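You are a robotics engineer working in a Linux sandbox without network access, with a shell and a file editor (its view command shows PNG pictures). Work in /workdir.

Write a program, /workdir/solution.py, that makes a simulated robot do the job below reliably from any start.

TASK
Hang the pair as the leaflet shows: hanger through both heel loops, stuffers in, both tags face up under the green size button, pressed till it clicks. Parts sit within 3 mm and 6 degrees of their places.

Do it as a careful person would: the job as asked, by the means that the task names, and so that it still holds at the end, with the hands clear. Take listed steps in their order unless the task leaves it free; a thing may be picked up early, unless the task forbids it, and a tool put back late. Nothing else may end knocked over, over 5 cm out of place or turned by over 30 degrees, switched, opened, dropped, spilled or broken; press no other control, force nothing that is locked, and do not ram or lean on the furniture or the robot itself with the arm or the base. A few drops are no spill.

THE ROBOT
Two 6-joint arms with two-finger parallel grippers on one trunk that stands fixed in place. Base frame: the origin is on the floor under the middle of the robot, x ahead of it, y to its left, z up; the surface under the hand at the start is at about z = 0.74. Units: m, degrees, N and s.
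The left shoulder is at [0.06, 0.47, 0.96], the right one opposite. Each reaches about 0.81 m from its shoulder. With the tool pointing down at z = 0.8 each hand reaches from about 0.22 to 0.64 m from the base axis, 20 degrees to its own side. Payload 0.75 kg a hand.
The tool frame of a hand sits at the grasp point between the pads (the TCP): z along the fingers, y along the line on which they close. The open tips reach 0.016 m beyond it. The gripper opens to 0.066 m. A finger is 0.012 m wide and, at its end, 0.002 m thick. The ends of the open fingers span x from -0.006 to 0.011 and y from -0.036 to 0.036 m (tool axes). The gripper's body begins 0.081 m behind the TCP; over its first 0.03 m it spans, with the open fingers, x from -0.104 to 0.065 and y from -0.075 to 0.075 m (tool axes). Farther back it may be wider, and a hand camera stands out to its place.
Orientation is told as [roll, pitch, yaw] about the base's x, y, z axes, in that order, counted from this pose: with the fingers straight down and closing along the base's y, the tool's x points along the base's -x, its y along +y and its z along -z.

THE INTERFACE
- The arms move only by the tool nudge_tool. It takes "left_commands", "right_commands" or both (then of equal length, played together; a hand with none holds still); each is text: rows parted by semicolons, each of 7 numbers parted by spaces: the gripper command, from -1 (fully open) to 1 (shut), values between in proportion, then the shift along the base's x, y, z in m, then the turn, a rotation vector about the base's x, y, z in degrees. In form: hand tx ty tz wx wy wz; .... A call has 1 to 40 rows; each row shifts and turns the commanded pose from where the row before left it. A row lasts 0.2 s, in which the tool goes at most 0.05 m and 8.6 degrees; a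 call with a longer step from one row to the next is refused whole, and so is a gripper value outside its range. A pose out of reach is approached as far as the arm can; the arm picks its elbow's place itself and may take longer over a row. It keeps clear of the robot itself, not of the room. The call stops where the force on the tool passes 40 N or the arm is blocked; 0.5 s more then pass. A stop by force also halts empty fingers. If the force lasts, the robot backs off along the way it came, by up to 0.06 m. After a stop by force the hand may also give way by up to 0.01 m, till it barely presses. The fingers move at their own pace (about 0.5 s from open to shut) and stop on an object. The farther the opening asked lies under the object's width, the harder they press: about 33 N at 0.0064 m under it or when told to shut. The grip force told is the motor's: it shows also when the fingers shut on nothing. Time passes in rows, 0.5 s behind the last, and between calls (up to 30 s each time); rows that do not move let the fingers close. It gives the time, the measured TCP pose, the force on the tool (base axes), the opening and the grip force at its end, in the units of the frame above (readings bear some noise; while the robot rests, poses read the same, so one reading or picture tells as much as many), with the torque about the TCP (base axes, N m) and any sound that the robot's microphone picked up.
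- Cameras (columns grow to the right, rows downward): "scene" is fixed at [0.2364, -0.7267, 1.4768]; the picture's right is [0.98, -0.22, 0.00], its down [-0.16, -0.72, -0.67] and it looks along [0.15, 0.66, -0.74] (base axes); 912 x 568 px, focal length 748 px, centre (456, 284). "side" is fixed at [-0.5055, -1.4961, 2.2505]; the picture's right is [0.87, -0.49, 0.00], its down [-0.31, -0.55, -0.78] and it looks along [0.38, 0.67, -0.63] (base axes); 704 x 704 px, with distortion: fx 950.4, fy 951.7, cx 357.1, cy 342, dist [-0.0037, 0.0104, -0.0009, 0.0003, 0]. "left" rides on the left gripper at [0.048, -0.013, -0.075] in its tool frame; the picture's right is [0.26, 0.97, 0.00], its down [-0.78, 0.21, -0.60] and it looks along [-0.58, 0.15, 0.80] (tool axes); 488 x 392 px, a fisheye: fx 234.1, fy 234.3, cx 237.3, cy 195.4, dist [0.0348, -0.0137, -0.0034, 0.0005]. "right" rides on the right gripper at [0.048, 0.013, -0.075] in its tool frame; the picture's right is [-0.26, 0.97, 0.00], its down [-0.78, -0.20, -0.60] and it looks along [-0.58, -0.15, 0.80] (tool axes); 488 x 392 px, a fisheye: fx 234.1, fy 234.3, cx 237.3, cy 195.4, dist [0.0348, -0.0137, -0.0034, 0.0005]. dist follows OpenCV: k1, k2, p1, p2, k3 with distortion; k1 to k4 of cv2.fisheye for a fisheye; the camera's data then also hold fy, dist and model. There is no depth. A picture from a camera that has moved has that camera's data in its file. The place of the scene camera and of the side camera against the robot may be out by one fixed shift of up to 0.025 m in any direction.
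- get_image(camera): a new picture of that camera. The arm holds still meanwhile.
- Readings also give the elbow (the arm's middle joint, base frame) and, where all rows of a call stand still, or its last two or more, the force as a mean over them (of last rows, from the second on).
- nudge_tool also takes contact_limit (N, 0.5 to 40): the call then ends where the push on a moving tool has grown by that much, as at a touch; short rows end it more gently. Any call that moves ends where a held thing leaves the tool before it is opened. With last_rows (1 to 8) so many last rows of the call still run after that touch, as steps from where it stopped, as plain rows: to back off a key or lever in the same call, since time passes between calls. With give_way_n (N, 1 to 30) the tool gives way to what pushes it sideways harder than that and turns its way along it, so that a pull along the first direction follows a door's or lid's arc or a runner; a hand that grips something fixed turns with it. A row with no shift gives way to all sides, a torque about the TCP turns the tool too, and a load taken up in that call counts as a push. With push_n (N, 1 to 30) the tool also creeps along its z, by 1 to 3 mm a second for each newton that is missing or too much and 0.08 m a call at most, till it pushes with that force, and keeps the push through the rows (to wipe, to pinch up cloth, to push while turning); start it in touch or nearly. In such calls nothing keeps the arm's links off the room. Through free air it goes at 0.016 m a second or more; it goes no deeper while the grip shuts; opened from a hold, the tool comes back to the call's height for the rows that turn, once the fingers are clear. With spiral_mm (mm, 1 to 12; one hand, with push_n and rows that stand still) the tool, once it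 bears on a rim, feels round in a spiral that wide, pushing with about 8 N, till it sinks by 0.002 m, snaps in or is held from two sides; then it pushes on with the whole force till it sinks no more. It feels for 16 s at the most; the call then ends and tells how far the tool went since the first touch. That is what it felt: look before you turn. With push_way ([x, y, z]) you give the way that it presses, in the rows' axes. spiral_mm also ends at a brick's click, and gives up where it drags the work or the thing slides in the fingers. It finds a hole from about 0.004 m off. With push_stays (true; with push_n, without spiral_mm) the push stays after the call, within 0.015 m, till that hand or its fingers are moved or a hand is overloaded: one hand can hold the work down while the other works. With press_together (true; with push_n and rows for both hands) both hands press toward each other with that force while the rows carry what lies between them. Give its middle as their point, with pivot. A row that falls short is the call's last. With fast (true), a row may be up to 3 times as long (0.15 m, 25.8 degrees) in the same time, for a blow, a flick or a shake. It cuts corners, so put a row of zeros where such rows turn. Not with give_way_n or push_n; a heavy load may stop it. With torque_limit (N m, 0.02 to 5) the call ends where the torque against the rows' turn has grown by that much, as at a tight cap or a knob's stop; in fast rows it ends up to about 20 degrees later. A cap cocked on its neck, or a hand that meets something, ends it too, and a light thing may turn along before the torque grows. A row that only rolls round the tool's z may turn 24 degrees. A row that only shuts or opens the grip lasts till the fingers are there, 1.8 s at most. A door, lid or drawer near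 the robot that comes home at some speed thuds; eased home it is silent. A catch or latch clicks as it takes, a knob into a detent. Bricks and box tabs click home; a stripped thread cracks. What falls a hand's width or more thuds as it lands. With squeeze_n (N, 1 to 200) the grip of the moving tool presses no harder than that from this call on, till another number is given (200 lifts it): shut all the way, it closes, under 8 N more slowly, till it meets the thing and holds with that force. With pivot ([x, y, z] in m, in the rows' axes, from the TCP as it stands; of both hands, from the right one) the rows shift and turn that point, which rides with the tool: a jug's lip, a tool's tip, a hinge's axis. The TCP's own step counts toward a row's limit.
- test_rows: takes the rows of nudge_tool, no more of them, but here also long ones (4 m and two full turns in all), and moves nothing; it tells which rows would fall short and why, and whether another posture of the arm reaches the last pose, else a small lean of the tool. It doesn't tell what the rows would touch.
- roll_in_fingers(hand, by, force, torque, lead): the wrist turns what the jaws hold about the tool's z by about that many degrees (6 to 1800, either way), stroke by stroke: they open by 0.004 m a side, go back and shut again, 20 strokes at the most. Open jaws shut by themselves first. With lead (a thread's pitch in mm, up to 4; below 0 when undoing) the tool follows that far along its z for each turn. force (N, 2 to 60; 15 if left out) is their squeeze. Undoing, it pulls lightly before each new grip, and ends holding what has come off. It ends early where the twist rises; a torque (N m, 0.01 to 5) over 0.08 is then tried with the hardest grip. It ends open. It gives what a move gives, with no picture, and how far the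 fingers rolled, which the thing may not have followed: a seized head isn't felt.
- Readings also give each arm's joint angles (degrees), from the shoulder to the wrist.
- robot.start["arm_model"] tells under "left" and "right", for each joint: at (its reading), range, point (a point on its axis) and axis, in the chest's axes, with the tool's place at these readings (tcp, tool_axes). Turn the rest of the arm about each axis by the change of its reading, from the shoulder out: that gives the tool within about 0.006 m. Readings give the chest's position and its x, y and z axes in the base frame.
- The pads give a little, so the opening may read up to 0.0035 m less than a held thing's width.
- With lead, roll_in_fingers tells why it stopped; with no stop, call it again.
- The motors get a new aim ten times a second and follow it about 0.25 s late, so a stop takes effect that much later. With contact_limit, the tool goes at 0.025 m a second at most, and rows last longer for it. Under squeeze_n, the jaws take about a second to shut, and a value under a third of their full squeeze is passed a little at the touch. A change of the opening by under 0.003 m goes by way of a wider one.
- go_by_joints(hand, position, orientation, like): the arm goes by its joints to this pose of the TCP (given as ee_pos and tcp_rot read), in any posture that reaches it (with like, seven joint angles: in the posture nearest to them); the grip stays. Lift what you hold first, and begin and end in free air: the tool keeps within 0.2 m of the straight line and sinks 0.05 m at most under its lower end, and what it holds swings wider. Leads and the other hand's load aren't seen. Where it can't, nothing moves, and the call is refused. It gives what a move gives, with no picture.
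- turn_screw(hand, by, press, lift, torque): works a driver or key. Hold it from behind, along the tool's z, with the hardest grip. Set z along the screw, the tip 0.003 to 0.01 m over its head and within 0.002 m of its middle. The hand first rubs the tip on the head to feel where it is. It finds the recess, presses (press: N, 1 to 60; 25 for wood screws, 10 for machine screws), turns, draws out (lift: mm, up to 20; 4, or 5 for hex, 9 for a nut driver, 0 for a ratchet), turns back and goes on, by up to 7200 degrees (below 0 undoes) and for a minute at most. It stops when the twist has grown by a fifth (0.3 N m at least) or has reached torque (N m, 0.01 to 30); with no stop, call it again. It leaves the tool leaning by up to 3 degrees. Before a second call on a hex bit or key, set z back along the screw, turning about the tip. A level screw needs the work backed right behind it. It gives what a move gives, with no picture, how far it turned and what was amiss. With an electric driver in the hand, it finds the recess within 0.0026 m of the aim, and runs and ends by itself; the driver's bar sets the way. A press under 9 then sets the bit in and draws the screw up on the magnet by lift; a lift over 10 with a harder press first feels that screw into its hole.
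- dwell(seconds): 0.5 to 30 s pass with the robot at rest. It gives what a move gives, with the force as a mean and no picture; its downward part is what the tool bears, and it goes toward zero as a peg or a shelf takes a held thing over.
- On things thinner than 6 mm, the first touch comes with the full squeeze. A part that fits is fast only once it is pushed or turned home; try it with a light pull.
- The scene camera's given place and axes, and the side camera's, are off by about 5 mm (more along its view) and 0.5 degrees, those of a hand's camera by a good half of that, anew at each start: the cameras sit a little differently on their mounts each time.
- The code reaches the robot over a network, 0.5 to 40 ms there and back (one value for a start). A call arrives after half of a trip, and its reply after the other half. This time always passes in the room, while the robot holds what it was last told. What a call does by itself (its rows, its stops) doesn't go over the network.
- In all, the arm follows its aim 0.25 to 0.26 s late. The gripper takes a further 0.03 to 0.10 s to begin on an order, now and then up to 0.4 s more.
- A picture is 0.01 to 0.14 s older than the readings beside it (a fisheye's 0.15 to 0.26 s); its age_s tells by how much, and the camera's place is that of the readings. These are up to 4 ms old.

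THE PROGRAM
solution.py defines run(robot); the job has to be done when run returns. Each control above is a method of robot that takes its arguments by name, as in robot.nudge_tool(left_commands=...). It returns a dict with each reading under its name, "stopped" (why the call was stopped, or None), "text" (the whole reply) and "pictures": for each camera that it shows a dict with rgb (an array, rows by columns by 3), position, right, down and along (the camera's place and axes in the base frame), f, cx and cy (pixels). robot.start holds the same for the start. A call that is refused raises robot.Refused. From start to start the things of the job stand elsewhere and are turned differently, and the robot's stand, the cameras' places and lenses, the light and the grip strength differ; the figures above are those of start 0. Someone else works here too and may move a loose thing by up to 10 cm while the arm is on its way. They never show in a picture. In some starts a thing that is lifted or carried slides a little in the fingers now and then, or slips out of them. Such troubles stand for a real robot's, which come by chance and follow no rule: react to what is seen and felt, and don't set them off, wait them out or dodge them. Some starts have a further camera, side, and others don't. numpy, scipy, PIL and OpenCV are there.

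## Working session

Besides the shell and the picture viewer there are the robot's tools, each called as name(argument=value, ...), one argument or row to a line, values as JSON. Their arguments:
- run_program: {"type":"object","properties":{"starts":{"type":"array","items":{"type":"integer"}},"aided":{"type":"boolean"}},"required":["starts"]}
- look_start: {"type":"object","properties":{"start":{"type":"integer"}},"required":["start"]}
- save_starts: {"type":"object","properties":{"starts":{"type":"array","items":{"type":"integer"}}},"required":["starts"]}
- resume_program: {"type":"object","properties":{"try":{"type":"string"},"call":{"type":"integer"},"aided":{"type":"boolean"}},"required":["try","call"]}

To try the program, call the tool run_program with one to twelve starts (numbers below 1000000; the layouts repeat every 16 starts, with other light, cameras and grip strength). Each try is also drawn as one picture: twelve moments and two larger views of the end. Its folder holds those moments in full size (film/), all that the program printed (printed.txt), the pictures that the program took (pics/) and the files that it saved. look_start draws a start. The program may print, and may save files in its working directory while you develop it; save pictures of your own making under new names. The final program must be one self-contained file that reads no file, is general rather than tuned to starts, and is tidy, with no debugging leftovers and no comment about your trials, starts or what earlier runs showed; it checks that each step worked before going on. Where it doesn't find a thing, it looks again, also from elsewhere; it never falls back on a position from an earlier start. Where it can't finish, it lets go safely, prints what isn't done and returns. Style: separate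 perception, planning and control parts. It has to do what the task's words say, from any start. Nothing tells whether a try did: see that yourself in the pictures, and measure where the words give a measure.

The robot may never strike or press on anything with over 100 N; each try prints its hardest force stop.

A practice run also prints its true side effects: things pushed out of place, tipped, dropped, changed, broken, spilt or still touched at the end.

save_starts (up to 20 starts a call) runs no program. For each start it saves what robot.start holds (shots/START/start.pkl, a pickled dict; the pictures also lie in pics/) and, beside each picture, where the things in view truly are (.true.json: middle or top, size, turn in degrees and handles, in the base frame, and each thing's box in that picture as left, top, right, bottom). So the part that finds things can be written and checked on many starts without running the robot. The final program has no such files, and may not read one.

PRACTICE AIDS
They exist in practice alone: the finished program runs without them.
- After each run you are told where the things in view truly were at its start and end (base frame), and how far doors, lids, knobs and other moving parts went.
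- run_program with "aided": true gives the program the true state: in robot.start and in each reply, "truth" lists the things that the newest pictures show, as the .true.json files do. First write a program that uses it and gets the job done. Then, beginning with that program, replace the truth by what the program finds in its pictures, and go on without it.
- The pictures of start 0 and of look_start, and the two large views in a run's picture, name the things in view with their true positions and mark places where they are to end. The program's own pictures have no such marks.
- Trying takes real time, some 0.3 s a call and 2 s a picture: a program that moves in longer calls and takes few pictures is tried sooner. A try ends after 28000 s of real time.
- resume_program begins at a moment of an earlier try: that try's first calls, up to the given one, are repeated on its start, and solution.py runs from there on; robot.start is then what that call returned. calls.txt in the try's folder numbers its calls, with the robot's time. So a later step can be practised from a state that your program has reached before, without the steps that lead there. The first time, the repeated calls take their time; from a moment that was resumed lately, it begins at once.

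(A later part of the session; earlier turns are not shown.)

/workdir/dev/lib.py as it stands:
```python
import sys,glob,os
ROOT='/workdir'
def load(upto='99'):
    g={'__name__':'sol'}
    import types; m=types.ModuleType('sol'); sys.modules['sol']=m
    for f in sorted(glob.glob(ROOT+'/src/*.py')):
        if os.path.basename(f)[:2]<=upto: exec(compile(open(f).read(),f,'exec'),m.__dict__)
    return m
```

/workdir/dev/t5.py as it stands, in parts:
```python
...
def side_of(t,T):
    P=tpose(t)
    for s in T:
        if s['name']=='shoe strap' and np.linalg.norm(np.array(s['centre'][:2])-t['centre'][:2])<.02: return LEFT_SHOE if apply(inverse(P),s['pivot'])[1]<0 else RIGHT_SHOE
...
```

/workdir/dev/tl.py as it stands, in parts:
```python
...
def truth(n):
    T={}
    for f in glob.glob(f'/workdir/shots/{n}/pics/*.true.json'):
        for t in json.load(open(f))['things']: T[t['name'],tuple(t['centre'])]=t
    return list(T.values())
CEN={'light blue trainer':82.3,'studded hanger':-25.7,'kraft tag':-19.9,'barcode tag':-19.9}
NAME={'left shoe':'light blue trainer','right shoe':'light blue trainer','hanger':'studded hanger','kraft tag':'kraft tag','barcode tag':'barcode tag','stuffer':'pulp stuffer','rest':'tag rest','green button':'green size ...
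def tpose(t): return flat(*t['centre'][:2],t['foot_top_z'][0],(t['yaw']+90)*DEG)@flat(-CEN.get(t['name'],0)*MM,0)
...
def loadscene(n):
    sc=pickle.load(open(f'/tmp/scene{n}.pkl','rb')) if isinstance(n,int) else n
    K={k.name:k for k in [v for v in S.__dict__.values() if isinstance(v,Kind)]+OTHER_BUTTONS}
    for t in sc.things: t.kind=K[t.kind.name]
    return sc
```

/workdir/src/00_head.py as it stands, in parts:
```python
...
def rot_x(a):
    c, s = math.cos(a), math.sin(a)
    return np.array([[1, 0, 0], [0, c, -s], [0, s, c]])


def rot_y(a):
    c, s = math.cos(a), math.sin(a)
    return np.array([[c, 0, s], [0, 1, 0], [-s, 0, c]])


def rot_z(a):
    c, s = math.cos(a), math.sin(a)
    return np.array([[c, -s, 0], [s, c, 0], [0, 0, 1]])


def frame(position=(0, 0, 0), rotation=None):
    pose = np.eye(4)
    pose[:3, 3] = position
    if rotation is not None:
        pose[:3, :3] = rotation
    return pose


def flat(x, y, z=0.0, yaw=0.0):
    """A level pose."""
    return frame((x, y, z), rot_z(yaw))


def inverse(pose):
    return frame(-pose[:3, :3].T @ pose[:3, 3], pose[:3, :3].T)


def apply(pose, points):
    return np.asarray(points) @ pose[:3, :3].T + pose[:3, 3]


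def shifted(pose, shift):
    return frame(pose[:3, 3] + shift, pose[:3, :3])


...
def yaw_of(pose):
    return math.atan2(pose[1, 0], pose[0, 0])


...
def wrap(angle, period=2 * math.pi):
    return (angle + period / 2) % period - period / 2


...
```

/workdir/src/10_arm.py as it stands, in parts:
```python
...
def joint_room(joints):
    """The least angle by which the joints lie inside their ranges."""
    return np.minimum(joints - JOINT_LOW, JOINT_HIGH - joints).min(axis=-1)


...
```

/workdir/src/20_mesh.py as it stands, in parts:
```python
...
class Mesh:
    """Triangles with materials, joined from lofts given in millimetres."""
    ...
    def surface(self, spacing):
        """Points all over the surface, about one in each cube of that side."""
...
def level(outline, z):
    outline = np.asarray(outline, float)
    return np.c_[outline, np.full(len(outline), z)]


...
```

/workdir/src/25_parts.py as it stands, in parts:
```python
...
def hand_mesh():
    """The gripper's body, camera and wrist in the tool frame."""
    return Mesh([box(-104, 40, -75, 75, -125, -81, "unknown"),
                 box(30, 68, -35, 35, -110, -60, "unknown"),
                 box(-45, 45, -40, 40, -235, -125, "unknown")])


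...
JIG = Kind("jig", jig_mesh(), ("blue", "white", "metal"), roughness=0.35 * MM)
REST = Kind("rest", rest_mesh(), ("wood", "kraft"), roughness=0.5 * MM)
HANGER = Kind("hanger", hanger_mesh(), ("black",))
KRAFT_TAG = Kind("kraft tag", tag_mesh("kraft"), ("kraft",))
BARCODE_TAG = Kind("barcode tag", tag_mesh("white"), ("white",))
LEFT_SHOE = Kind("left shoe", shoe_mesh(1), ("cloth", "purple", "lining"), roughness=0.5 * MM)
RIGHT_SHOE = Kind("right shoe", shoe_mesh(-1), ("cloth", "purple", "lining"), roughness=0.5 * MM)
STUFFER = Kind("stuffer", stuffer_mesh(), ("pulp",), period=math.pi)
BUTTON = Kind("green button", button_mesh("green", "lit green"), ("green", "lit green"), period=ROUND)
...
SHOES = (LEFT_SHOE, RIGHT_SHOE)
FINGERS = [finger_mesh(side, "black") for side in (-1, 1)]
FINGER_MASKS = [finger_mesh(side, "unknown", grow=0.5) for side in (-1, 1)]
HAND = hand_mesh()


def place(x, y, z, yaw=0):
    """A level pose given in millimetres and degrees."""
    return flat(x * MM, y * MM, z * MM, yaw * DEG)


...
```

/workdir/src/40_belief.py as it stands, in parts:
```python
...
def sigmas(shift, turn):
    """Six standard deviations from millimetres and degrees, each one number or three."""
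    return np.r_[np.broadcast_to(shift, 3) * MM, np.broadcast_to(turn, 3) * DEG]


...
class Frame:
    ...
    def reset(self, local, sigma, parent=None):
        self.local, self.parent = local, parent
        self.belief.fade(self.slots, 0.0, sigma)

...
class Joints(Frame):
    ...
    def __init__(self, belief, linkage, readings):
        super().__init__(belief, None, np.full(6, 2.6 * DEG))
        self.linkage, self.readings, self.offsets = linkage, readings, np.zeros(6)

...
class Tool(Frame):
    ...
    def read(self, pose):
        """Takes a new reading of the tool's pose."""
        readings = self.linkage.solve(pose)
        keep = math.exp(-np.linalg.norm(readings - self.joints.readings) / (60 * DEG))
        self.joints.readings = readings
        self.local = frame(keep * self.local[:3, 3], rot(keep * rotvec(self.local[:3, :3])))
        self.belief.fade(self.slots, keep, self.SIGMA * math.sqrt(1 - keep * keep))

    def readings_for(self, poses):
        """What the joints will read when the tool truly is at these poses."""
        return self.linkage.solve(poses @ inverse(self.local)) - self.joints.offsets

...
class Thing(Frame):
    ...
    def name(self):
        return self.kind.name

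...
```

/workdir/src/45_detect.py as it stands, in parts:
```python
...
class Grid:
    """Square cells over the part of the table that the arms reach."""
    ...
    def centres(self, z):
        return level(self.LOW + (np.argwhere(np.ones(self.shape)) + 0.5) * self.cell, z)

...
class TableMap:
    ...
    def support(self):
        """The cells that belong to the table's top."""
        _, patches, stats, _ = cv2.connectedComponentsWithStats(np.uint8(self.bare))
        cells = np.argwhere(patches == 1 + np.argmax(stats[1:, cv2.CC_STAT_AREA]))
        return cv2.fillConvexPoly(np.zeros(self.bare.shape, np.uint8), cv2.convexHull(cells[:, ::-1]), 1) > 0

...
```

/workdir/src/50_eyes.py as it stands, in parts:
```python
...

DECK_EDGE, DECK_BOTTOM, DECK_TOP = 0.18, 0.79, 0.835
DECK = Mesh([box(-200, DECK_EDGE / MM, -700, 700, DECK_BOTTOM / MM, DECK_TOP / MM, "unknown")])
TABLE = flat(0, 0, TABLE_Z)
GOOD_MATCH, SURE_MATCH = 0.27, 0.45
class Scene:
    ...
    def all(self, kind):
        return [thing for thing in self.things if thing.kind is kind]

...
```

View /workdir/v/m.png

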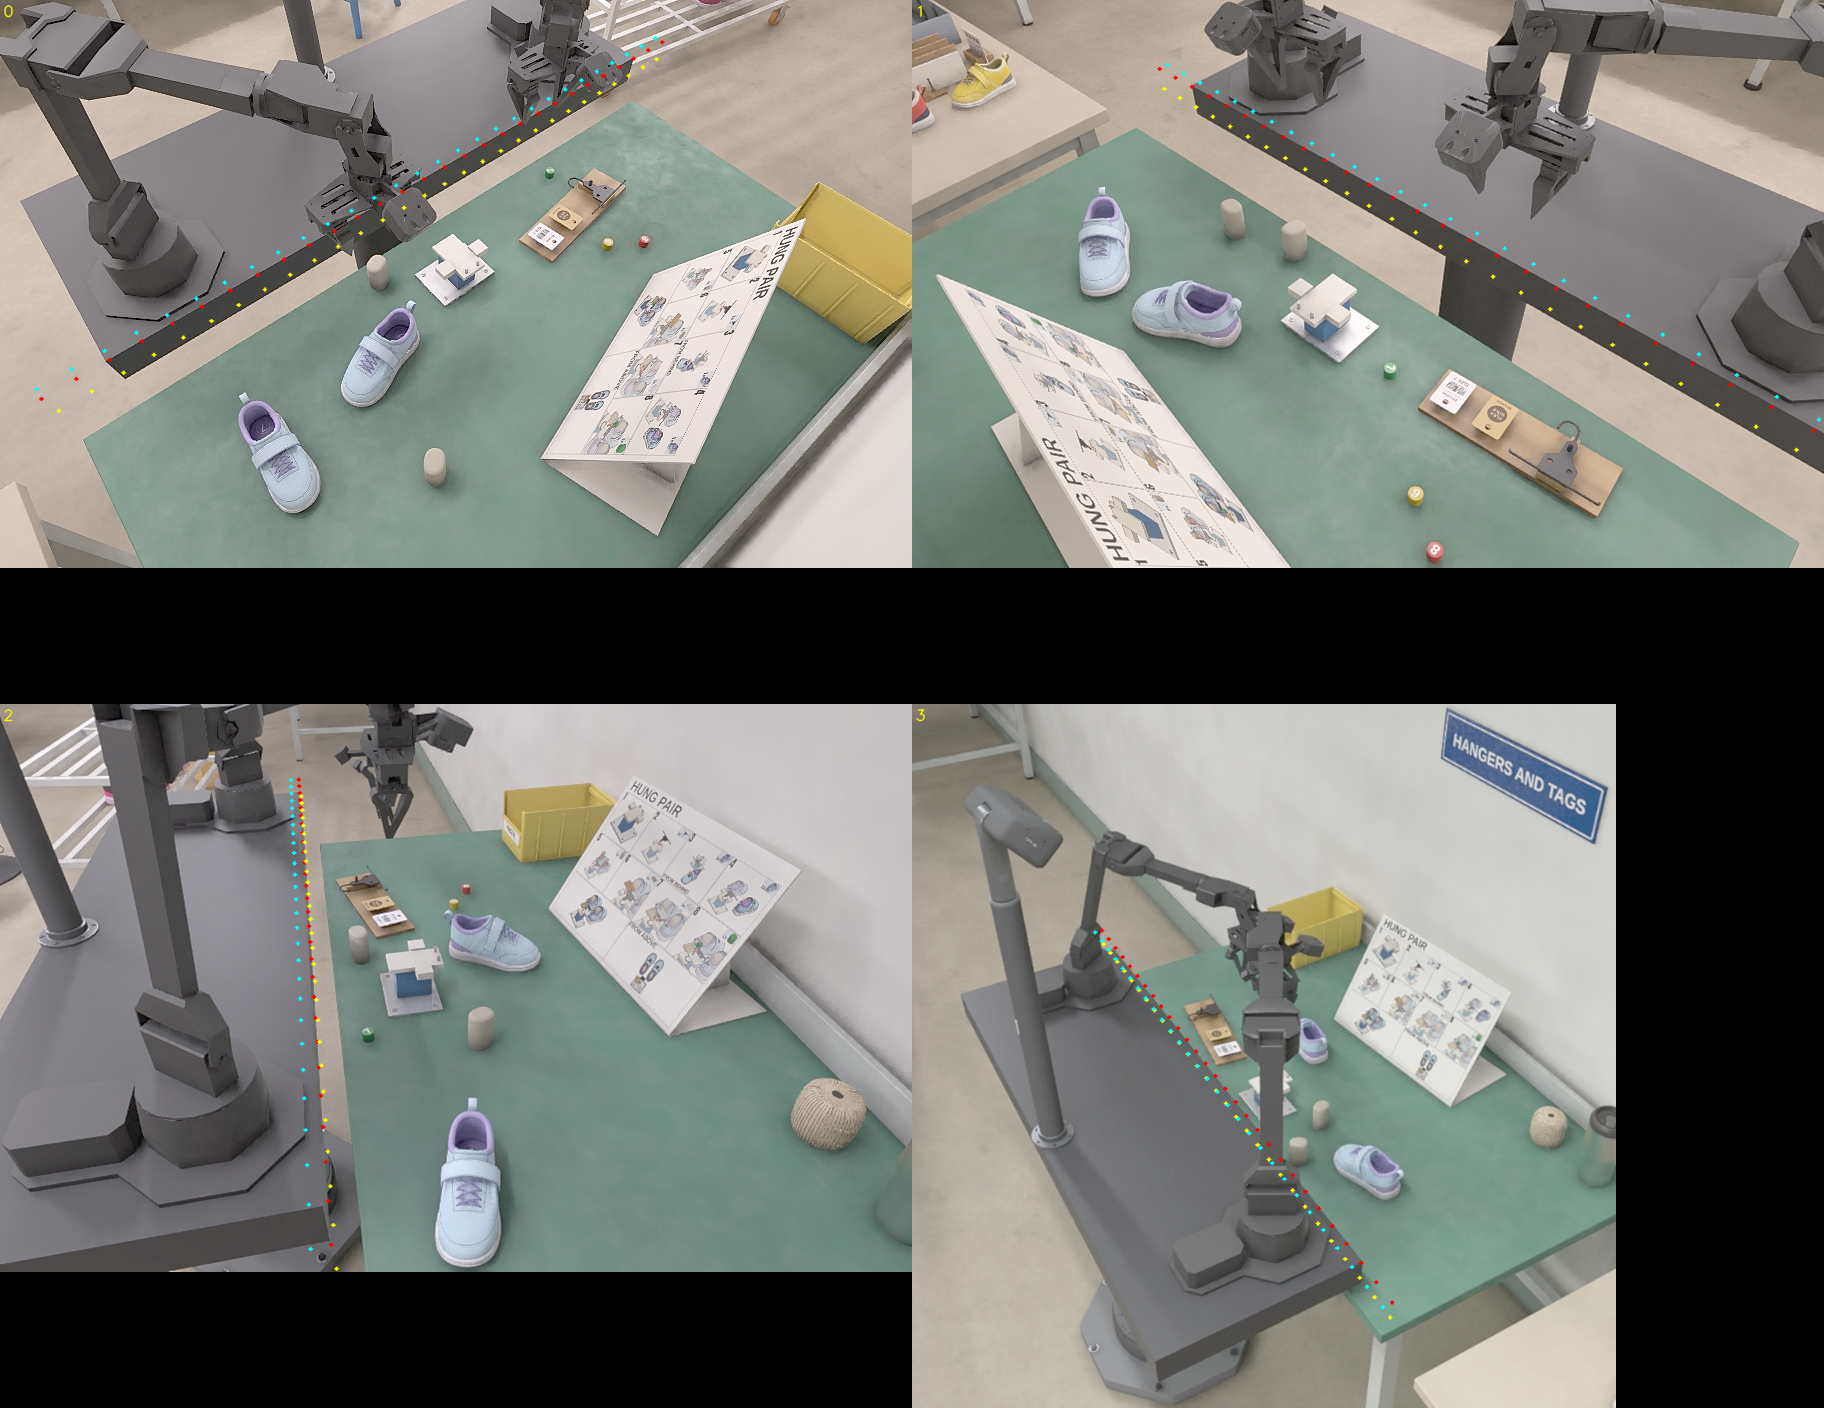

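```bash
cd /workdir && python3 - <<'EOF'
s=open('src/50_eyes.py').read()
s=s.replace('''DECK_EDGE, DECK_BOTTOM, DECK_TOP = 0.18, 0.79, 0.835
DECK = Mesh([box(-200, DECK_EDGE / MM, -700, 700, DECK_BOTTOM / MM, DECK_TOP / MM, "unknown")])
''','')
open('src/50_eyes.py','w').write(s)
s=open('src/25_parts.py').read()
s=s.replace('''HAND = hand_mesh()
''','''HAND = hand_mesh()

# The robot's own deck, which overhangs the table.
DECK_EDGE, DECK_TOP = 0.18, 0.835
DECK = Mesh([box(-200, DECK_EDGE / MM, -600, 600, 785, DECK_TOP / MM, "unknown")])
''')
open('src/25_parts.py','w').write(s)
s=open('src/40_belief.py').read()
s=s.replace("np.full(6, 2.6 * DEG)","np.array([1.0, 1.2, 1.5, 3.0, 3.0, 3.0]) * DEG")
open('src/40_belief.py','w').write(s)
EOF
cat > src/60_plan.py <<'EOF'
# ======================================================================================
# Planning: room for the hand
# ======================================================================================

FINE_GRID = Grid(2 * MM)
FINGER_POINTS = FINGERS[1].surface(3.5 * MM)
HAND_POINTS = HAND.surface(13 * MM)


def finger_points(gap):
    """Points all over both fingers, in the tool frame."""
    one = FINGER_POINTS + (0, gap / 2, 0)
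    return np.vstack([one, one * (1, -1, 1)])


def apply_each(poses, points):
    return points @ poses[..., :3, :3].swapaxes(-1, -2) + poses[..., None, :3, 3]


class Obstacles:
    """A height map of everything but the table's top, grown by a few margins."""

    MARGINS = np.array([0, 2, 4, 8, 14]) * MM

    def __init__(self, scene, bodies):
        others = scene.table.heights()
        others[SEARCH_GRID.centres(0)[:, 0].reshape(others.shape) < DECK_EDGE] = DECK_TOP
        heights = cv2.resize(np.float32(np.where(others > TABLE_Z, others, 0)), FINE_GRID.shape[::-1],
                             interpolation=cv2.INTER_NEAREST)
        for kind, pose in bodies:
            points = apply(pose, kind.skin)
            np.maximum.at(heights, FINE_GRID.index(points), np.float32(points[:, 2]))
        self.layers = []
        for margin in self.MARGINS:
            disc = cv2.getStructuringElement(cv2.MORPH_ELLIPSE, (2 * round(margin / FINE_GRID.cell) + 1,) * 2)
            self.layers.append(cv2.dilate(heights, disc) + margin)

    def room(self, points):
        """The widest margin that each set of points keeps from the obstacles; negative if none."""
        cells = FINE_GRID.index(points)
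        room = np.full(points.shape[:-2], -MM)
        for margin, layer in zip(self.MARGINS, self.layers):
            room = np.where(np.all(points[..., 2] > layer[cells], axis=-1), margin, room)
        return room

    def hand_cost(self, poses, gap):
        """What the tightness of a hand at these poses costs; infinite where it would touch."""
        body, fingers = apply_each(poses, HAND_POINTS), apply_each(poses, finger_points(gap))
        tips = finger_points(gap)[:, 2] > 0
        rooms = [np.minimum(self.room(body), body[..., 2].min(axis=-1) - TABLE_Z),
                 self.room(fingers[..., ~tips, :]), self.room(fingers[..., tips, :])]
        costs = [(np.inf, np.inf, 6, 1.5, 0), (np.inf, 4, 1.5, 0.3, 0), (3, 1, 0.4, 0.1, 0)]
        total = np.where(fingers[..., 2].min(axis=-1) > TABLE_Z, 0.0, np.inf)
        for room, cost in zip(rooms, costs):
            total = total + np.r_[np.inf, cost][np.searchsorted(self.MARGINS, room + 1e-9)]
        return total


def obstacles_without(scene, things, extra=()):
    bodies = [(thing.kind, thing.pose) for thing in scene.things
              if thing.found and not thing.held and thing not in things]
    return Obstacles(scene, bodies + list(extra))


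# ======================================================================================
# Planning: grasps
# ======================================================================================

@dataclass
class Grasp:
    """The tool's pose in a part's frame, the part's width there and how wide to open for it."""
    pose: np.ndarray
    width: float
    opening: float
    cost: float


def pinch(x, z, heading, pitch, roll, width, spare, cost):
    """A grasp with the lower corner of the fingertips at (x, 0, z) in the part's frame; in
    millimetres and degrees.  A negative pitch leans the hand toward its camera."""
    turn = rot_z(heading * DEG) @ rot_x(roll * DEG) @ rot_y(pitch * DEG) @ TOOL_DOWN
    lowest = 5 * abs(math.sin(pitch * DEG)) + 0.5 * width * abs(math.sin(roll * DEG))
    pose = frame(np.array([x, 0, z + lowest]) * MM - turn @ FINGERTIP, turn)
    return Grasp(pose, width * MM, min(FULL_GAP, (width + 2 * spare) * MM),
                 cost + (pitch / 25) ** 2 + (roll / 6) ** 2)


def shows_point(grasp, point):
    """Whether a point of the part (millimetres) lies within the hand camera's picture."""
    seen = apply(inverse(grasp.pose), np.array(point) * MM) - (0.048, 0, -0.075)
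    return -100 * DEG < math.atan2(seen[0], seen[2]) < 6 * DEG


def grasps_of(kind):
    pitches, headings = range(-45, 41, 5), range(0, 360, 15)
    if kind is HANGER:
        return [pinch(-28.1, 6.5, heading, pitch, 0, 6.8, 7, 0.5 * (1 - abs(math.cos(heading * DEG))))
                for heading in headings for pitch in pitches]
    if kind is BUTTON:
        return [pinch(0, 5, heading, pitch, 0, 18.6, 7, 0) for heading in headings for pitch in pitches]
    if kind is STUFFER:
        return [pinch(0, 50, heading, pitch, roll, 39.6 if heading % 180 else 30.8, 6, 0.5 * bool(heading % 180))
                for heading in (0, 90, 180, 270) for pitch in pitches for roll in (-8, 0, 8)]
    if kind in SHOES:
        grasps = [pinch(64, 44, heading, pitch, roll, 58, 8, 0)
                  for heading in (0, 180) for pitch in pitches for roll in (-10, -5, 0, 5, 10)]
        grasps = [grasp for grasp in grasps if grasp.pose[0, 2] > -math.sin(21 * DEG)]
        for grasp in grasps:
            grasp.cost += 0 if shows_point(grasp, (0, 0, 72)) else 2.5
        return grasps
    return [pinch(-36, -3, heading, pitch, roll, 40, 4, 0)
            for heading in (0, 180) for pitch in pitches for roll in (-8, -4, 0, 4, 8)]


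GRASPS = {kind: grasps_of(kind) for kind in (HANGER, KRAFT_TAG, BARCODE_TAG, STUFFER, BUTTON) + SHOES}


def reach_cost(tool, poses):
    """What nearness to the joints' limits costs at these tool poses; infinite beyond them."""
    room = joint_room(tool.readings_for(poses))
    return np.where(room > 0, 3 * np.maximum(1 - room / (14 * DEG), 0) ** 2, np.inf)


def standing_cost(tool, kind, poses, obstacles):
    """For each grasp of a kind, the cost of holding the part at the worst of these poses."""
    grasps = GRASPS[kind]
    hands = np.array(poses)[:, None] @ np.array([grasp.pose for grasp in grasps])
    lifted = hands.copy()
    lifted[..., 2, 3] += 0.03
    cost = np.maximum(reach_cost(tool, hands), reach_cost(tool, lifted)).max(axis=0)
    openings = np.array([grasp.opening for grasp in grasps])
    for opening in np.unique(openings):
        chosen = np.isfinite(cost) & (openings == opening)
        if chosen.any():
            cost[chosen] += obstacles.hand_cost(hands[:, chosen], opening).max(axis=0)
    return cost


# ======================================================================================
# Planning: where the parts go, and how they get there
# ======================================================================================

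@dataclass
class Goal:
    """A part's place on a base (None for the room).  It comes straight down to the place moved
    by `entry` (in the base's axes), and from there straight in."""
    base: Thing
    local: np.ndarray
    entry: np.ndarray = field(default_factory=lambda: np.zeros(3))

    @property
    def pose(self):
        return self.local if self.base is None else self.base.pose @ self.local

    def off(self, shift):
        """The pose moved by a shift in the base's axes."""
        return shifted(self.pose, shift if self.base is None else self.base.pose[:3, :3] @ shift)

    def track(self):
        return [self.off(share * self.entry) for share in ((1, 0.5, 0) if self.entry.any() else (0,))]

    def variants(self, kind):
        """The same place with the part turned in each way that makes no difference."""
        count = min(24, round(2 * math.pi / kind.period))
        return [Goal(self.base, self.local @ flat(0, 0, 0, 2 * math.pi * k / count), self.entry)
                for k in range(count)]


@dataclass
class Carry:
    """One pick and place."""
    tool: Tool
    grasp: Grasp
    goal: Goal
    cost: float


def direct_carry(scene, kind, start, goal, obstacles, goal_obstacles=None):
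    """The cheapest way for one hand to take a part from a pose to a goal, or None."""
    best = None
    own = np.array([grasp.cost for grasp in GRASPS[kind]])
    for tool in scene.tools.values():
        picking = own + standing_cost(tool, kind, [start], obstacles)
        if not np.isfinite(picking).any():
            continue
        for variant in goal.variants(kind):
            costs = picking + standing_cost(tool, kind, variant.track(), goal_obstacles or obstacles)
            index = np.argmin(costs)
            cost = costs[index] + 0.1 * abs(wrap(yaw_of(variant.pose) - yaw_of(start)))
            if cost < (best.cost if best else np.inf):
                best = Carry(tool, GRASPS[kind][index], variant, cost)
    return best


def free_places(scene, kind, obstacles):
    """Poses on the table where a part can stand well clear of everything."""
    taken = (obstacles.layers[0][::2, ::2] > 0) | ~scene.table.support()
    room = cv2.distanceTransform(np.uint8(~taken), cv2.DIST_L2, 5) * SEARCH_GRID.cell
    yaws = np.arange(0, kind.period - 1e-9, 20 * DEG)
    poses = np.array([flat(x, y, TABLE_Z, yaw) for x in np.arange(0.26, 0.66, 0.035)
                      for y in np.arange(-0.6, 0.6, 0.035) for yaw in yaws])
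    outline = cv2.convexHull(np.float32(kind.hull[:, :2]))[:, 0]
    points = np.vstack([level(outline, 0), kind.hull[::25]])
    return poses[room[SEARCH_GRID.index(apply_each(poses, points))].min(axis=1) > 0.03]


def relay_carry(scene, kind, start, goal, obstacles, goal_obstacles, places):
    """The first leg of the cheapest way to the goal by one of these places, or None."""
    if not len(places):
        return None
    grasps = GRASPS[kind]
    own, poses = np.array([grasp.cost for grasp in grasps]), np.array([grasp.pose for grasp in grasps])

    def estimate(tool, costs):
        """For each place, the cost of the best grasp that also reaches it."""
        usable = np.flatnonzero(np.isfinite(costs))
        usable = usable[np.argsort(costs[usable])][::1 + len(usable) // 60]
        return (reach_cost(tool, places[:, None] @ poses[usable]) + costs[usable]).min(axis=1, initial=np.inf)

    tools = scene.tools.values()
    first = np.min([estimate(tool, own + standing_cost(tool, kind, [start], obstacles)) for tool in tools], 0)
    second = np.min([estimate(tool, own + standing_cost(tool, kind, variant.track(), goal_obstacles))
                     for tool in tools for variant in goal.variants(kind)[:2]], 0)
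    detour = sum(np.linalg.norm(places[:, :2, 3] - end[:2, 3], axis=1) for end in (start, goal.pose))
    bounds = first + second + detour
    best = None
    for index in np.argsort(bounds)[:25]:
        if bounds[index] >= (best.cost - 0.3 if best else np.inf):
            break
        leg = direct_carry(scene, kind, start, Goal(None, places[index]), obstacles)
        onward = leg and direct_carry(scene, kind, leg.goal.pose, goal, goal_obstacles)
        if onward and leg.cost + onward.cost + detour[index] < (best.cost if best else np.inf):
            best = Carry(leg.tool, leg.grasp, leg.goal, leg.cost + onward.cost + detour[index])
    return best


EOF
cat > dev/t7.py <<'EOF'
from tl import *
def desc(c,kind):
    if c is None: return 'NONE'
    T=c.grasp.pose; lean=math.degrees(math.acos(-T[2,2])); 
    return '%s lean%.0f%s roll%.0f c%.1f'%(c.tool.hand[0],lean,'c' if T[2,0]<-1e-3 else 'b',math.degrees(math.asin(T[2,1])),c.cost)
for n in map(int,sys.argv[1:]):
    sc=loadscene(n); J=sc.one(JIG); t0=time.process_time(); T=truth(n)
    import t5
    sh=[t for t in sc.things if t.kind in SHOES]
    for s in sh:
        t=min([t for t in T if t['name']==NAME[s.name]],key=lambda t:np.linalg.norm(tpose(t)[:3,3]-s.pose[:3,3])); k=t5.side_of(t,T)
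        if k is not None: s.kind=LEFT_SHOE if k.name=='left shoe' else RIGHT_SHOE; o=sh[sh[0] is s]; o.kind=RIGHT_SHOE if s.kind is LEFT_SHOE else LEFT_SHOE
    steps=[(sc.one(HANGER),Goal(J,place(0,0,70))),(sc.one(LEFT_SHOE),Goal(J,place(18,43,0),np.array([0,.034,0]))),(sc.one(RIGHT_SHOE),Goal(J,place(18,-43,0),np.array([0,-.034,0]))),
      (sc.all(STUFFER)[0],Goal(J,place(65.5,43,18))),(sc.all(STUFFER)[1],Goal(J,place(65.5,-43,18))),(sc.one(KRAFT_TAG),Goal(J,place(-28.1,0,74,-90))),(sc.one(BARCODE_TAG),Goal(J,place(-28.1,0,75,90))),(sc.one(BUTTON),Goal(J,place(-28.1,0,76)))]
    out='%d'%n
    for th,g in steps:
        ob=obstacles_without(sc,[th]); done=[t for t,_ in steps[:[x for x,_ in steps].index(th)]]
        gob=obstacles_without(sc,[t for t,_ in steps if t not in done])
        c=direct_carry(sc,th.kind,th.pose,g,ob,gob); out+=' |%s %s'%(th.name[:3],desc(c,th.kind))
        if c is None or c.cost>5:
            if th.kind in (KRAFT_TAG,BARCODE_TAG):
                pl=np.array([sc.one(REST).pose@place(0,y,22,a)@place(20,0,0) for y in ((-35.3,) if th.kind is KRAFT_TAG else (-35.3,-100.3)) for a in range(0,360,15)])
            else: pl=free_places(sc,th.kind,ob)
            r=relay_carry(sc,th.kind,th.pose,g,ob,gob,pl); out+=' R:'+desc(r,th.kind)
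        th.reset(g.local,sigmas(1,1),J)
    print(out,'%.1fs'%(time.process_time()-t0),flush=True)
EOF
(python3 dev/t5.py 0 1 2 3 4 5 6 7 > /tmp/a.txt 2>&1 & python3 dev/t5.py 8 9 10 11 12 13 14 15 > /tmp/b.txt 2>&1; wait); cut -c1-60 /tmp/a.txt /tmp/b.txt | tr '\n' ';'; echo
(python3 dev/t7.py 0 1 2 3 4 5 6 7 > /tmp/a.txt 2>&1 & python3 dev/t7.py 8 9 10 11 12 13 14 15 > /tmp/b.txt 2>&1; wait); cat /tmp/a.txt /tmp/b.txt
```

```text
0 6.3s res 6/0 lef 6/1 [7 1 20 0] rig 8/0 [21 8 0 16] han 6/;1 8.4s res 4/0 lef 6/0 [11 13 10 10] rig 7/1 [20 16 0 17] ha;2 6.5s res 5/0 lef 6/0 [?] rig 5/0 [16 12 -0 7] han 7/1 kra ;3 7.8s res 3/0 lef 1/0 [16 10 11 7] rig 1/1 [27 12 0 16] han;4 8.5s res 9/1 lef 6/0 [9 7 1 7] rig 8/0 [?] han 8/1 kra 8/1;5 7.3s res 10/1 lef 9/0 [21 1 -0 -5] rig 3/2 [28 -0 0 9] han;6 7.7s res 5/0 lef 4/0 [12 22 0 12] rig 5/0 [1 9 5 15] han 4;7 6.2s res 5/0 lef 2/1 [15 20 0 3] rig 2/0 [-6 10 9 15] han ;8 11.9s res 7/0 lef 4/0 [46 8 0 -0] rig 2/0 [-0 2 -0 8] han ;9 8.7s res 9/0 lef 5/0 [15 17 0 -10] rig 8/0 [18 11 -0 7] ha;10 8.4s res 6/0 lef 3/0 [-8 -0 -3 14] rig 3/0 [8 -2 0 1] han;11 7.0s res 4/0 lef 4/1 [10 7 -0 19] rig 3/0 [-2 16 3 4] han;12 7.3s res 5/1 lef 4/0 [?] rig 5/0 [20 10 1 11] han 3/1 kra;13 7.3s res 4/0 lef 2/1 [10 6 3 10] rig 3/1 [-0 -2 2 2] han ;14 6.4s res 3/1 lef 8/1 [15 7 -0 -1] rig 8/1 [?] han 4/0 kra;15 5.2s res 15/0 lef 14/1 [16 10 -0 8] rig 11/0 [?] han 14/1;
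0 |han l lean5b roll0 c0.9 |lef r lean20b roll0 c1.0 |rig r lean25b roll5 c8.0 R:r lean25b roll5 c5.6 |stu r lean20c roll0 c2.2 |stu r lean15c roll0 c1.7 |kra l lean4b roll4 c1.7 |bar l lean16b roll4 c3.6 |gre l lean20c roll0 c1.4 7.4s
1 |han l lean10b roll0 c1.1 |lef r lean18b roll-10 c3.6 |rig r lean0b roll0 c0.4 |stu r lean20b roll0 c2.0 |stu r lean20c roll0 c2.1 |kra l lean4b roll-4 c1.7 |bar l lean20c roll-4 c4.3 |gre l lean10b roll0 c0.7 3.6s
2 |han l lean45c roll0 c5.6 R:l lean0b roll0 c6.1 |lef NONE R:NONE |rig r lean20b roll0 c1.8 |stu r lean35c roll0 c6.3 R:r lean0b roll0 c6.8 |stu r lean21b roll8 c7.9 R:l lean5c roll0 c2.5 |kra l lean41b roll-8 c6.6 R:l lean4b roll-4 c7.3 |bar NONE R:l lean10c roll0 c6.2 |gre r lean35b roll0 c4.0 11.5s
3 |han r lean20b roll0 c2.4 |lef r lean5b roll0 c0.3 |rig r lean16c roll-5 c3.6 |stu NONE R:r lean20b roll0 c4.0 |stu r lean20c roll0 c2.1 |kra r lean4b roll4 c1.7 |bar r lean20c roll-4 c2.6 |gre l lean30c roll0 c2.5 5.5s
4 |han l lean40b roll0 c6.0 R:l lean0b roll0 c3.4 |lef r lean5b roll0 c0.2 |rig NONE R:NONE |stu r lean20b roll0 c2.2 |stu r lean20c roll0 c2.1 |kra l lean20c roll4 c2.7 |bar r lean10c roll0 c2.6 |gre r lean10c roll0 c0.7 9.4s
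5 |han l lean15c roll0 c1.3 |lef NONE R:NONE |rig NONE R:NONE |stu NONE R:r lean5c roll0 c3.7 |stu r lean30b roll0 c3.3 |kra l lean6b roll-4 c1.7 |bar l lean30c roll-4 c5.3 R:l lean0b roll0 c5.6 |gre r lean20c roll0 c1.0 10.7s
6 |han l lean15b roll0 c1.9 |lef r lean5b roll0 c0.1 |rig r lean0b roll0 c0.3 |stu r lean21b roll-8 c7.3 R:r lean21b roll-8 c5.9 |stu r lean15c roll0 c2.0 |kra l lean6c roll4 c1.7 |bar l lean21c roll8 c4.2 |gre l lean15c roll0 c0.8 4.8s
7 |han l lean0b roll0 c0.8 |lef NONE R:r lean0b roll0 c5.4 |rig l lean25b roll0 c11.7 R:r lean18c roll-10 c6.1 |stu l lean15c roll0 c1.8 |stu r lean20b roll0 c2.3 |kra l lean4b roll4 c1.7 |bar l lean11c roll-4 c2.2 |gre l lean0b roll0 c0.4 8.2s
8 |han l lean5c roll0 c0.9 |lef r lean20b roll0 c1.2 |rig r lean5c roll0 c0.4 |stu r lean20b roll0 c2.0 |stu r lean15b roll0 c1.7 |kra l lean10c roll0 c1.5 |bar l lean11b roll4 c3.5 |gre l lean5b roll0 c0.4 8.8s
9 |han l lean15b roll0 c1.8 |lef r lean27b roll-10 c12.7 R:r lean0b roll0 c13.1 |rig r lean10b roll0 c0.7 |stu r lean25b roll0 c3.2 |stu NONE R:r lean15b roll0 c3.8 |kra l lean6b roll-4 c1.7 |bar l lean20c roll4 c5.1 R:l lean10c roll0 c4.5 |gre r lean5c roll0 c0.5 8.1s
10 |han l lean15b roll0 c2.1 |lef r lean27b roll-10 c12.2 R:r lean0b roll0 c12.9 |rig r lean10b roll0 c0.6 |stu r lean25b roll0 c3.0 |stu r lean15c roll0 c1.7 |kra l lean6b roll-4 c1.8 |bar l lean20c roll4 c3.5 |gre l lean15b roll0 c1.1 6.4s
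11 |han l lean20c roll0 c2.3 |lef r lean15b roll0 c0.7 |rig r lean16c roll5 c4.7 |stu r lean15c roll0 c3.3 |stu r lean15b roll0 c1.8 |kra l lean11b roll-4 c1.9 |bar l lean30c roll-4 c5.9 R:l lean10c roll0 c5.0 |gre NONE R:NONE 4.9s
12 |han NONE R:l lean25b roll0 c4.2 |lef r lean10b roll0 c0.5 |rig r lean11b roll5 c1.8 |stu r lean20c roll0 c2.0 |stu r lean26b roll-8 c9.4 R:r lean26b roll-8 c7.7 |kra r lean21b roll-8 c6.3 R:l lean0b roll0 c4.5 |bar r lean10b roll0 c2.1 |gre r lean5c roll0 c0.4 12.7s
13 |han l lean30c roll0 c2.5 |lef r lean25c roll-5 c7.9 R:r lean10b roll10 c5.8 |rig r lean0b roll0 c0.3 |stu r lean15c roll0 c1.8 |stu r lean40b roll0 c14.2 R:r lean25b roll0 c3.5 |kra l lean16b roll-4 c2.3 |bar l lean31b roll-8 c9.5 R:l lean0b roll0 c4.0 |gre l lean25b roll0 c1.7 8.0s
14 |han r lean30c roll0 c3.5 |lef r lean15b roll0 c0.5 |rig r lean0b roll0 c0.6 |stu NONE R:l lean40b roll0 c5.6 |stu r lean20b roll0 c2.2 |kra r lean6b roll-4 c1.8 |bar r lean16c roll-4 c2.4 |gre NONE R:NONE 4.2s
15 |han l lean20c roll0 c2.3 |lef NONE R:NONE |rig r lean16b roll-5 c1.3 |stu r lean30b roll0 c4.6 |stu r lean15b roll0 c1.7 |kra l lean16b roll-4 c2.1 |bar l lean35c roll-4 c7.2 R:l lean15b roll0 c6.6 |gre NONE R:NONE 3.0s
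```

```bash
cd /workdir && python3 - <<'EOF'
s=open('src/60_plan.py').read()
a=s.index('def pinch('); b=s.index('GRASPS = {')
s=s[:a]+'''def pinch(x, z, heading, pitch, roll, width, spare, cost=0.0):
    """A grasp with the middle of the fingertips at (x, 0, z) in the part's frame; in millimetres
    and degrees.  A negative pitch leans the hand toward its camera."""
    turn = rot_z(heading * DEG) @ rot_x(roll * DEG) @ rot_y(pitch * DEG) @ TOOL_DOWN
    pose = frame(np.array([x, 0, z]) * MM - turn @ FINGERTIP, turn)
    return Grasp(pose, width * MM, min(FULL_GAP, (width + 2 * spare) * MM),
                 cost + (pitch / 25) ** 2 + (roll / 6) ** 2)


def shows_point(grasp, point):
    """Whether a point of the part (millimetres) lies within the hand camera's picture."""
    seen = apply(inverse(grasp.pose), np.array(point) * MM) - (0.048, 0, -0.075)
    return -100 * DEG < math.atan2(seen[0], seen[2]) < 2 * DEG


def grasps_of(kind):
    pitches, headings = range(-45, 41, 5), range(0, 360, 15)

    def sine(degrees):
        return abs(math.sin(degrees * DEG))

    if kind is HANGER:
        return [pinch(-28.1, 7 + 4 * sine(pitch), heading, pitch, 0, 6.8, 7, 0.5 * sine(heading) ** 2)
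                for heading in headings for pitch in pitches]
    if kind is BUTTON:
        return [pinch(0, 6 + 3 * sine(pitch), heading, pitch, 0, 18.6, 7) for heading in headings for pitch in pitches]
    if kind is STUFFER:
        return [pinch(0, 52, heading, pitch, roll, 39.6 if heading % 180 else 30.8, 5, 0.5 * bool(heading % 180))
                for heading in (0, 90, 180, 270) for pitch in pitches for roll in (-8, 0, 8)]
    if kind in SHOES:
        grasps = [pinch(x, 48, heading, pitch, roll, 58, 8, (64 - x) / 20) for x in (48, 56, 64)
                  for heading in (0, 180) for pitch in range(-55, 36, 5) for roll in (-10, -5, 0, 5, 10)]
        for grasp in grasps:
            grasp.cost += 0 if shows_point(grasp, (0, 0, 72)) else 2.5
        return [grasp for grasp in grasps if apply(grasp.pose, [0, 0, -0.015])[0] < 0.071]
    return [pinch(-36, -3 - 20 * sine(roll), heading, pitch, roll, 40, 4, abs(roll) / 4)
            for heading in (0, 180) for pitch in pitches for roll in (-8, -4, 0, 4, 8)]


'''+s[b:]
open('src/60_plan.py','w').write(s)
s=open('src/25_parts.py').read()
s=s.replace('box(30, 68, -35, 35, -110, -60, "unknown"),','box(30, 66, -35, 35, -110, -73, "unknown"),')
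open('src/25_parts.py','w').write(s)
s=open('dev/t7.py').read()
s=s.replace('.034','.028').replace("'%s lean%.0f%s roll%.0f c%.1f'%(c.tool.hand[0],","'%s%s %.0f%s r%.0f c%.1f'%(c.tool.hand[0],'x%.0f'%(apply(T,FINGERTIP)[0]/MM) if kind in SHOES else '',")
s=s.replace("ob=obstacles_without(sc,[th]); done=[t for t,_ in steps[:[x for x,_ in steps].index(th)]]","done=[t for t,_ in steps[:[x for x,_ in steps].index(th)]]; ob=obstacles_without(sc,[th])")
open('dev/t7.py','w').write(s)
EOF
(python3 dev/t7.py 0 1 2 3 4 5 6 7 > /tmp/a.txt 2>&1 & python3 dev/t7.py 8 9 10 11 12 13 14 15 > /tmp/b.txt 2>&1; wait); cat /tmp/a.txt /tmp/b.txt
```

```text
0 |han l 5b r0 c0.9 |lef rx64 15b r0 c0.8 |rig rx56 22c r-10 c8.3 R:lx64 10c r0 c3.6 |stu r 10c r0 c1.7 |stu r 0b r0 c1.3 |kra l 0b r0 c2.4 |bar l 15b r0 c5.4 R:l 0b r0 c5.8 |gre l 20c r0 c1.4 18.2s
1 |han l 10b r0 c1.1 |lef rx48 11c r5 c2.9 |rig rx64 0b r0 c0.4 |stu r 10b r0 c1.7 |stu r 0b r0 c1.4 |kra l 0b r0 c2.5 |bar l 20b r0 c5.7 R:l 0b r0 c6.1 |gre l 10b r0 c0.6 15.1s
2 |han l 45c r0 c5.8 R:l 0b r0 c6.2 |lef NONE R:NONE |rig rx64 20b r0 c1.8 |stu r 35c r0 c6.9 R:r 0b r0 c7.3 |stu r 21b r8 c8.0 R:l 5c r0 c2.5 |kra l 40b r-4 c9.0 R:l 0b r0 c10.1 |bar NONE R:l 5c r0 c7.7 |gre r 35b r0 c4.0 12.2s
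3 |han r 20b r0 c2.5 |lef rx64 0b r0 c0.2 |rig rx64 15c r0 c2.7 |stu NONE R:r 20b r0 c3.4 |stu r 10b r0 c1.6 |kra r 0b r0 c2.5 |bar r 0b r0 c3.5 |gre l 30c r0 c2.5 6.1s
4 |han l 40b r0 c6.1 R:l 0b r0 c3.6 |lef rx64 0b r0 c0.2 |rig NONE R:NONE |stu r 0b r0 c1.3 |stu r 0b r0 c1.4 |kra l 20c r0 c4.0 |bar r 10c r0 c3.8 |gre r 10c r0 c0.6 12.3s
5 |han l 15c r0 c1.3 |lef NONE R:NONE |rig NONE R:NONE |stu NONE R:r 0b r0 c3.8 |stu r 25b r0 c3.8 |kra l 5b r0 c2.5 |bar l 20b r0 c6.4 R:l 0b r0 c6.8 |gre r 15b r0 c0.9 11.0s
6 |han l 15b r0 c2.0 |lef rx64 5b r0 c0.1 |rig rx64 0b r0 c0.3 |stu r 21b r-8 c7.3 R:r 21b r-8 c5.7 |stu r 0b r0 c1.6 |kra l 5c r0 c2.5 |bar l 20b r0 c6.2 R:l 0b r0 c5.2 |gre l 15c r0 c0.8 11.6s
7 |han l 0b r0 c0.8 |lef NONE R:rx64 0b r0 c3.6 |rig lx48 25c r0 c3.5 |stu l 10c r0 c1.6 |stu r 20b r0 c2.3 |kra l 0b r0 c2.4 |bar l 0b r0 c3.1 |gre l 0b r0 c0.4 7.8s
8 |han l 5c r0 c0.9 |lef rx64 20b r0 c1.0 |rig rx64 5c r0 c0.4 |stu r 5b r0 c1.4 |stu r 0b r0 c1.4 |kra l 0b r0 c2.5 |bar l 10c r0 c4.1 |gre l 0b r0 c0.4 11.1s
9 |han l 15b r0 c1.9 |lef rx48 22c r10 c6.9 R:rx64 0b r0 c7.3 |rig rx64 10b r0 c0.7 |stu r 25b r0 c3.2 |stu NONE R:r 15b r0 c3.5 |kra l 5b r0 c2.5 |bar l 25c r0 c6.3 R:l 0b r0 c6.4 |gre r 0b r0 c0.4 14.7s
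10 |han l 15b r0 c2.2 |lef rx48 22c r10 c6.5 R:rx64 0b r0 c7.2 |rig rx64 10b r0 c0.6 |stu r 25b r0 c3.0 |stu r 5b r0 c1.4 |kra l 10b r0 c2.6 |bar l 25c r0 c6.6 R:l 0b r0 c7.0 |gre l 15c r0 c0.9 22.0s
11 |han l 20b r0 c2.4 |lef rx64 15b r0 c0.5 |rig rx64 16c r5 c4.7 |stu r 0b r0 c3.0 |stu r 0b r0 c1.4 |kra l 10b r0 c2.7 |bar l 30c r0 c9.7 R:l 5c r0 c6.3 |gre NONE R:NONE 5.8s
12 |han NONE R:l 30b r0 c4.5 |lef rx64 10b r0 c0.5 |rig rx48 5c r0 c1.2 |stu r 10b r0 c1.5 |stu r 25b r0 c9.4 R:r 26b r-8 c7.2 |kra l 45c r4 c9.6 R:l 0b r0 c5.4 |bar r 10b r0 c3.3 |gre r 0b r0 c0.4 12.7s
13 |han l 30c r0 c2.6 |lef rx56 25c r-5 c5.5 R:rx56 21c r-5 c4.3 |rig rx64 0b r0 c0.3 |stu r 10b r0 c1.7 |stu r 35b r0 c15.6 R:r 20b r0 c3.0 |kra l 20b r0 c3.5 |bar NONE R:l 0b r0 c5.1 |gre l 25b r0 c1.7 12.2s
14 |han r 30c r0 c3.6 |lef rx64 15b r0 c0.4 |rig rx64 0b r0 c0.6 |stu NONE R:l 40b r0 c5.7 |stu r 10c r0 c1.5 |kra r 10b r0 c2.8 |bar r 15c r0 c3.4 |gre NONE R:NONE 4.7s
15 |han l 20c r0 c2.4 |lef NONE R:NONE |rig rx64 16b r-5 c1.3 |stu r 35c r0 c6.7 R:r 0b r0 c7.0 |stu r 15b r0 c1.7 |kra l 15c r0 c3.2 |bar l 30c r0 c10.9 R:l 0b r0 c8.9 |gre NONE R:NONE 4.0s
```

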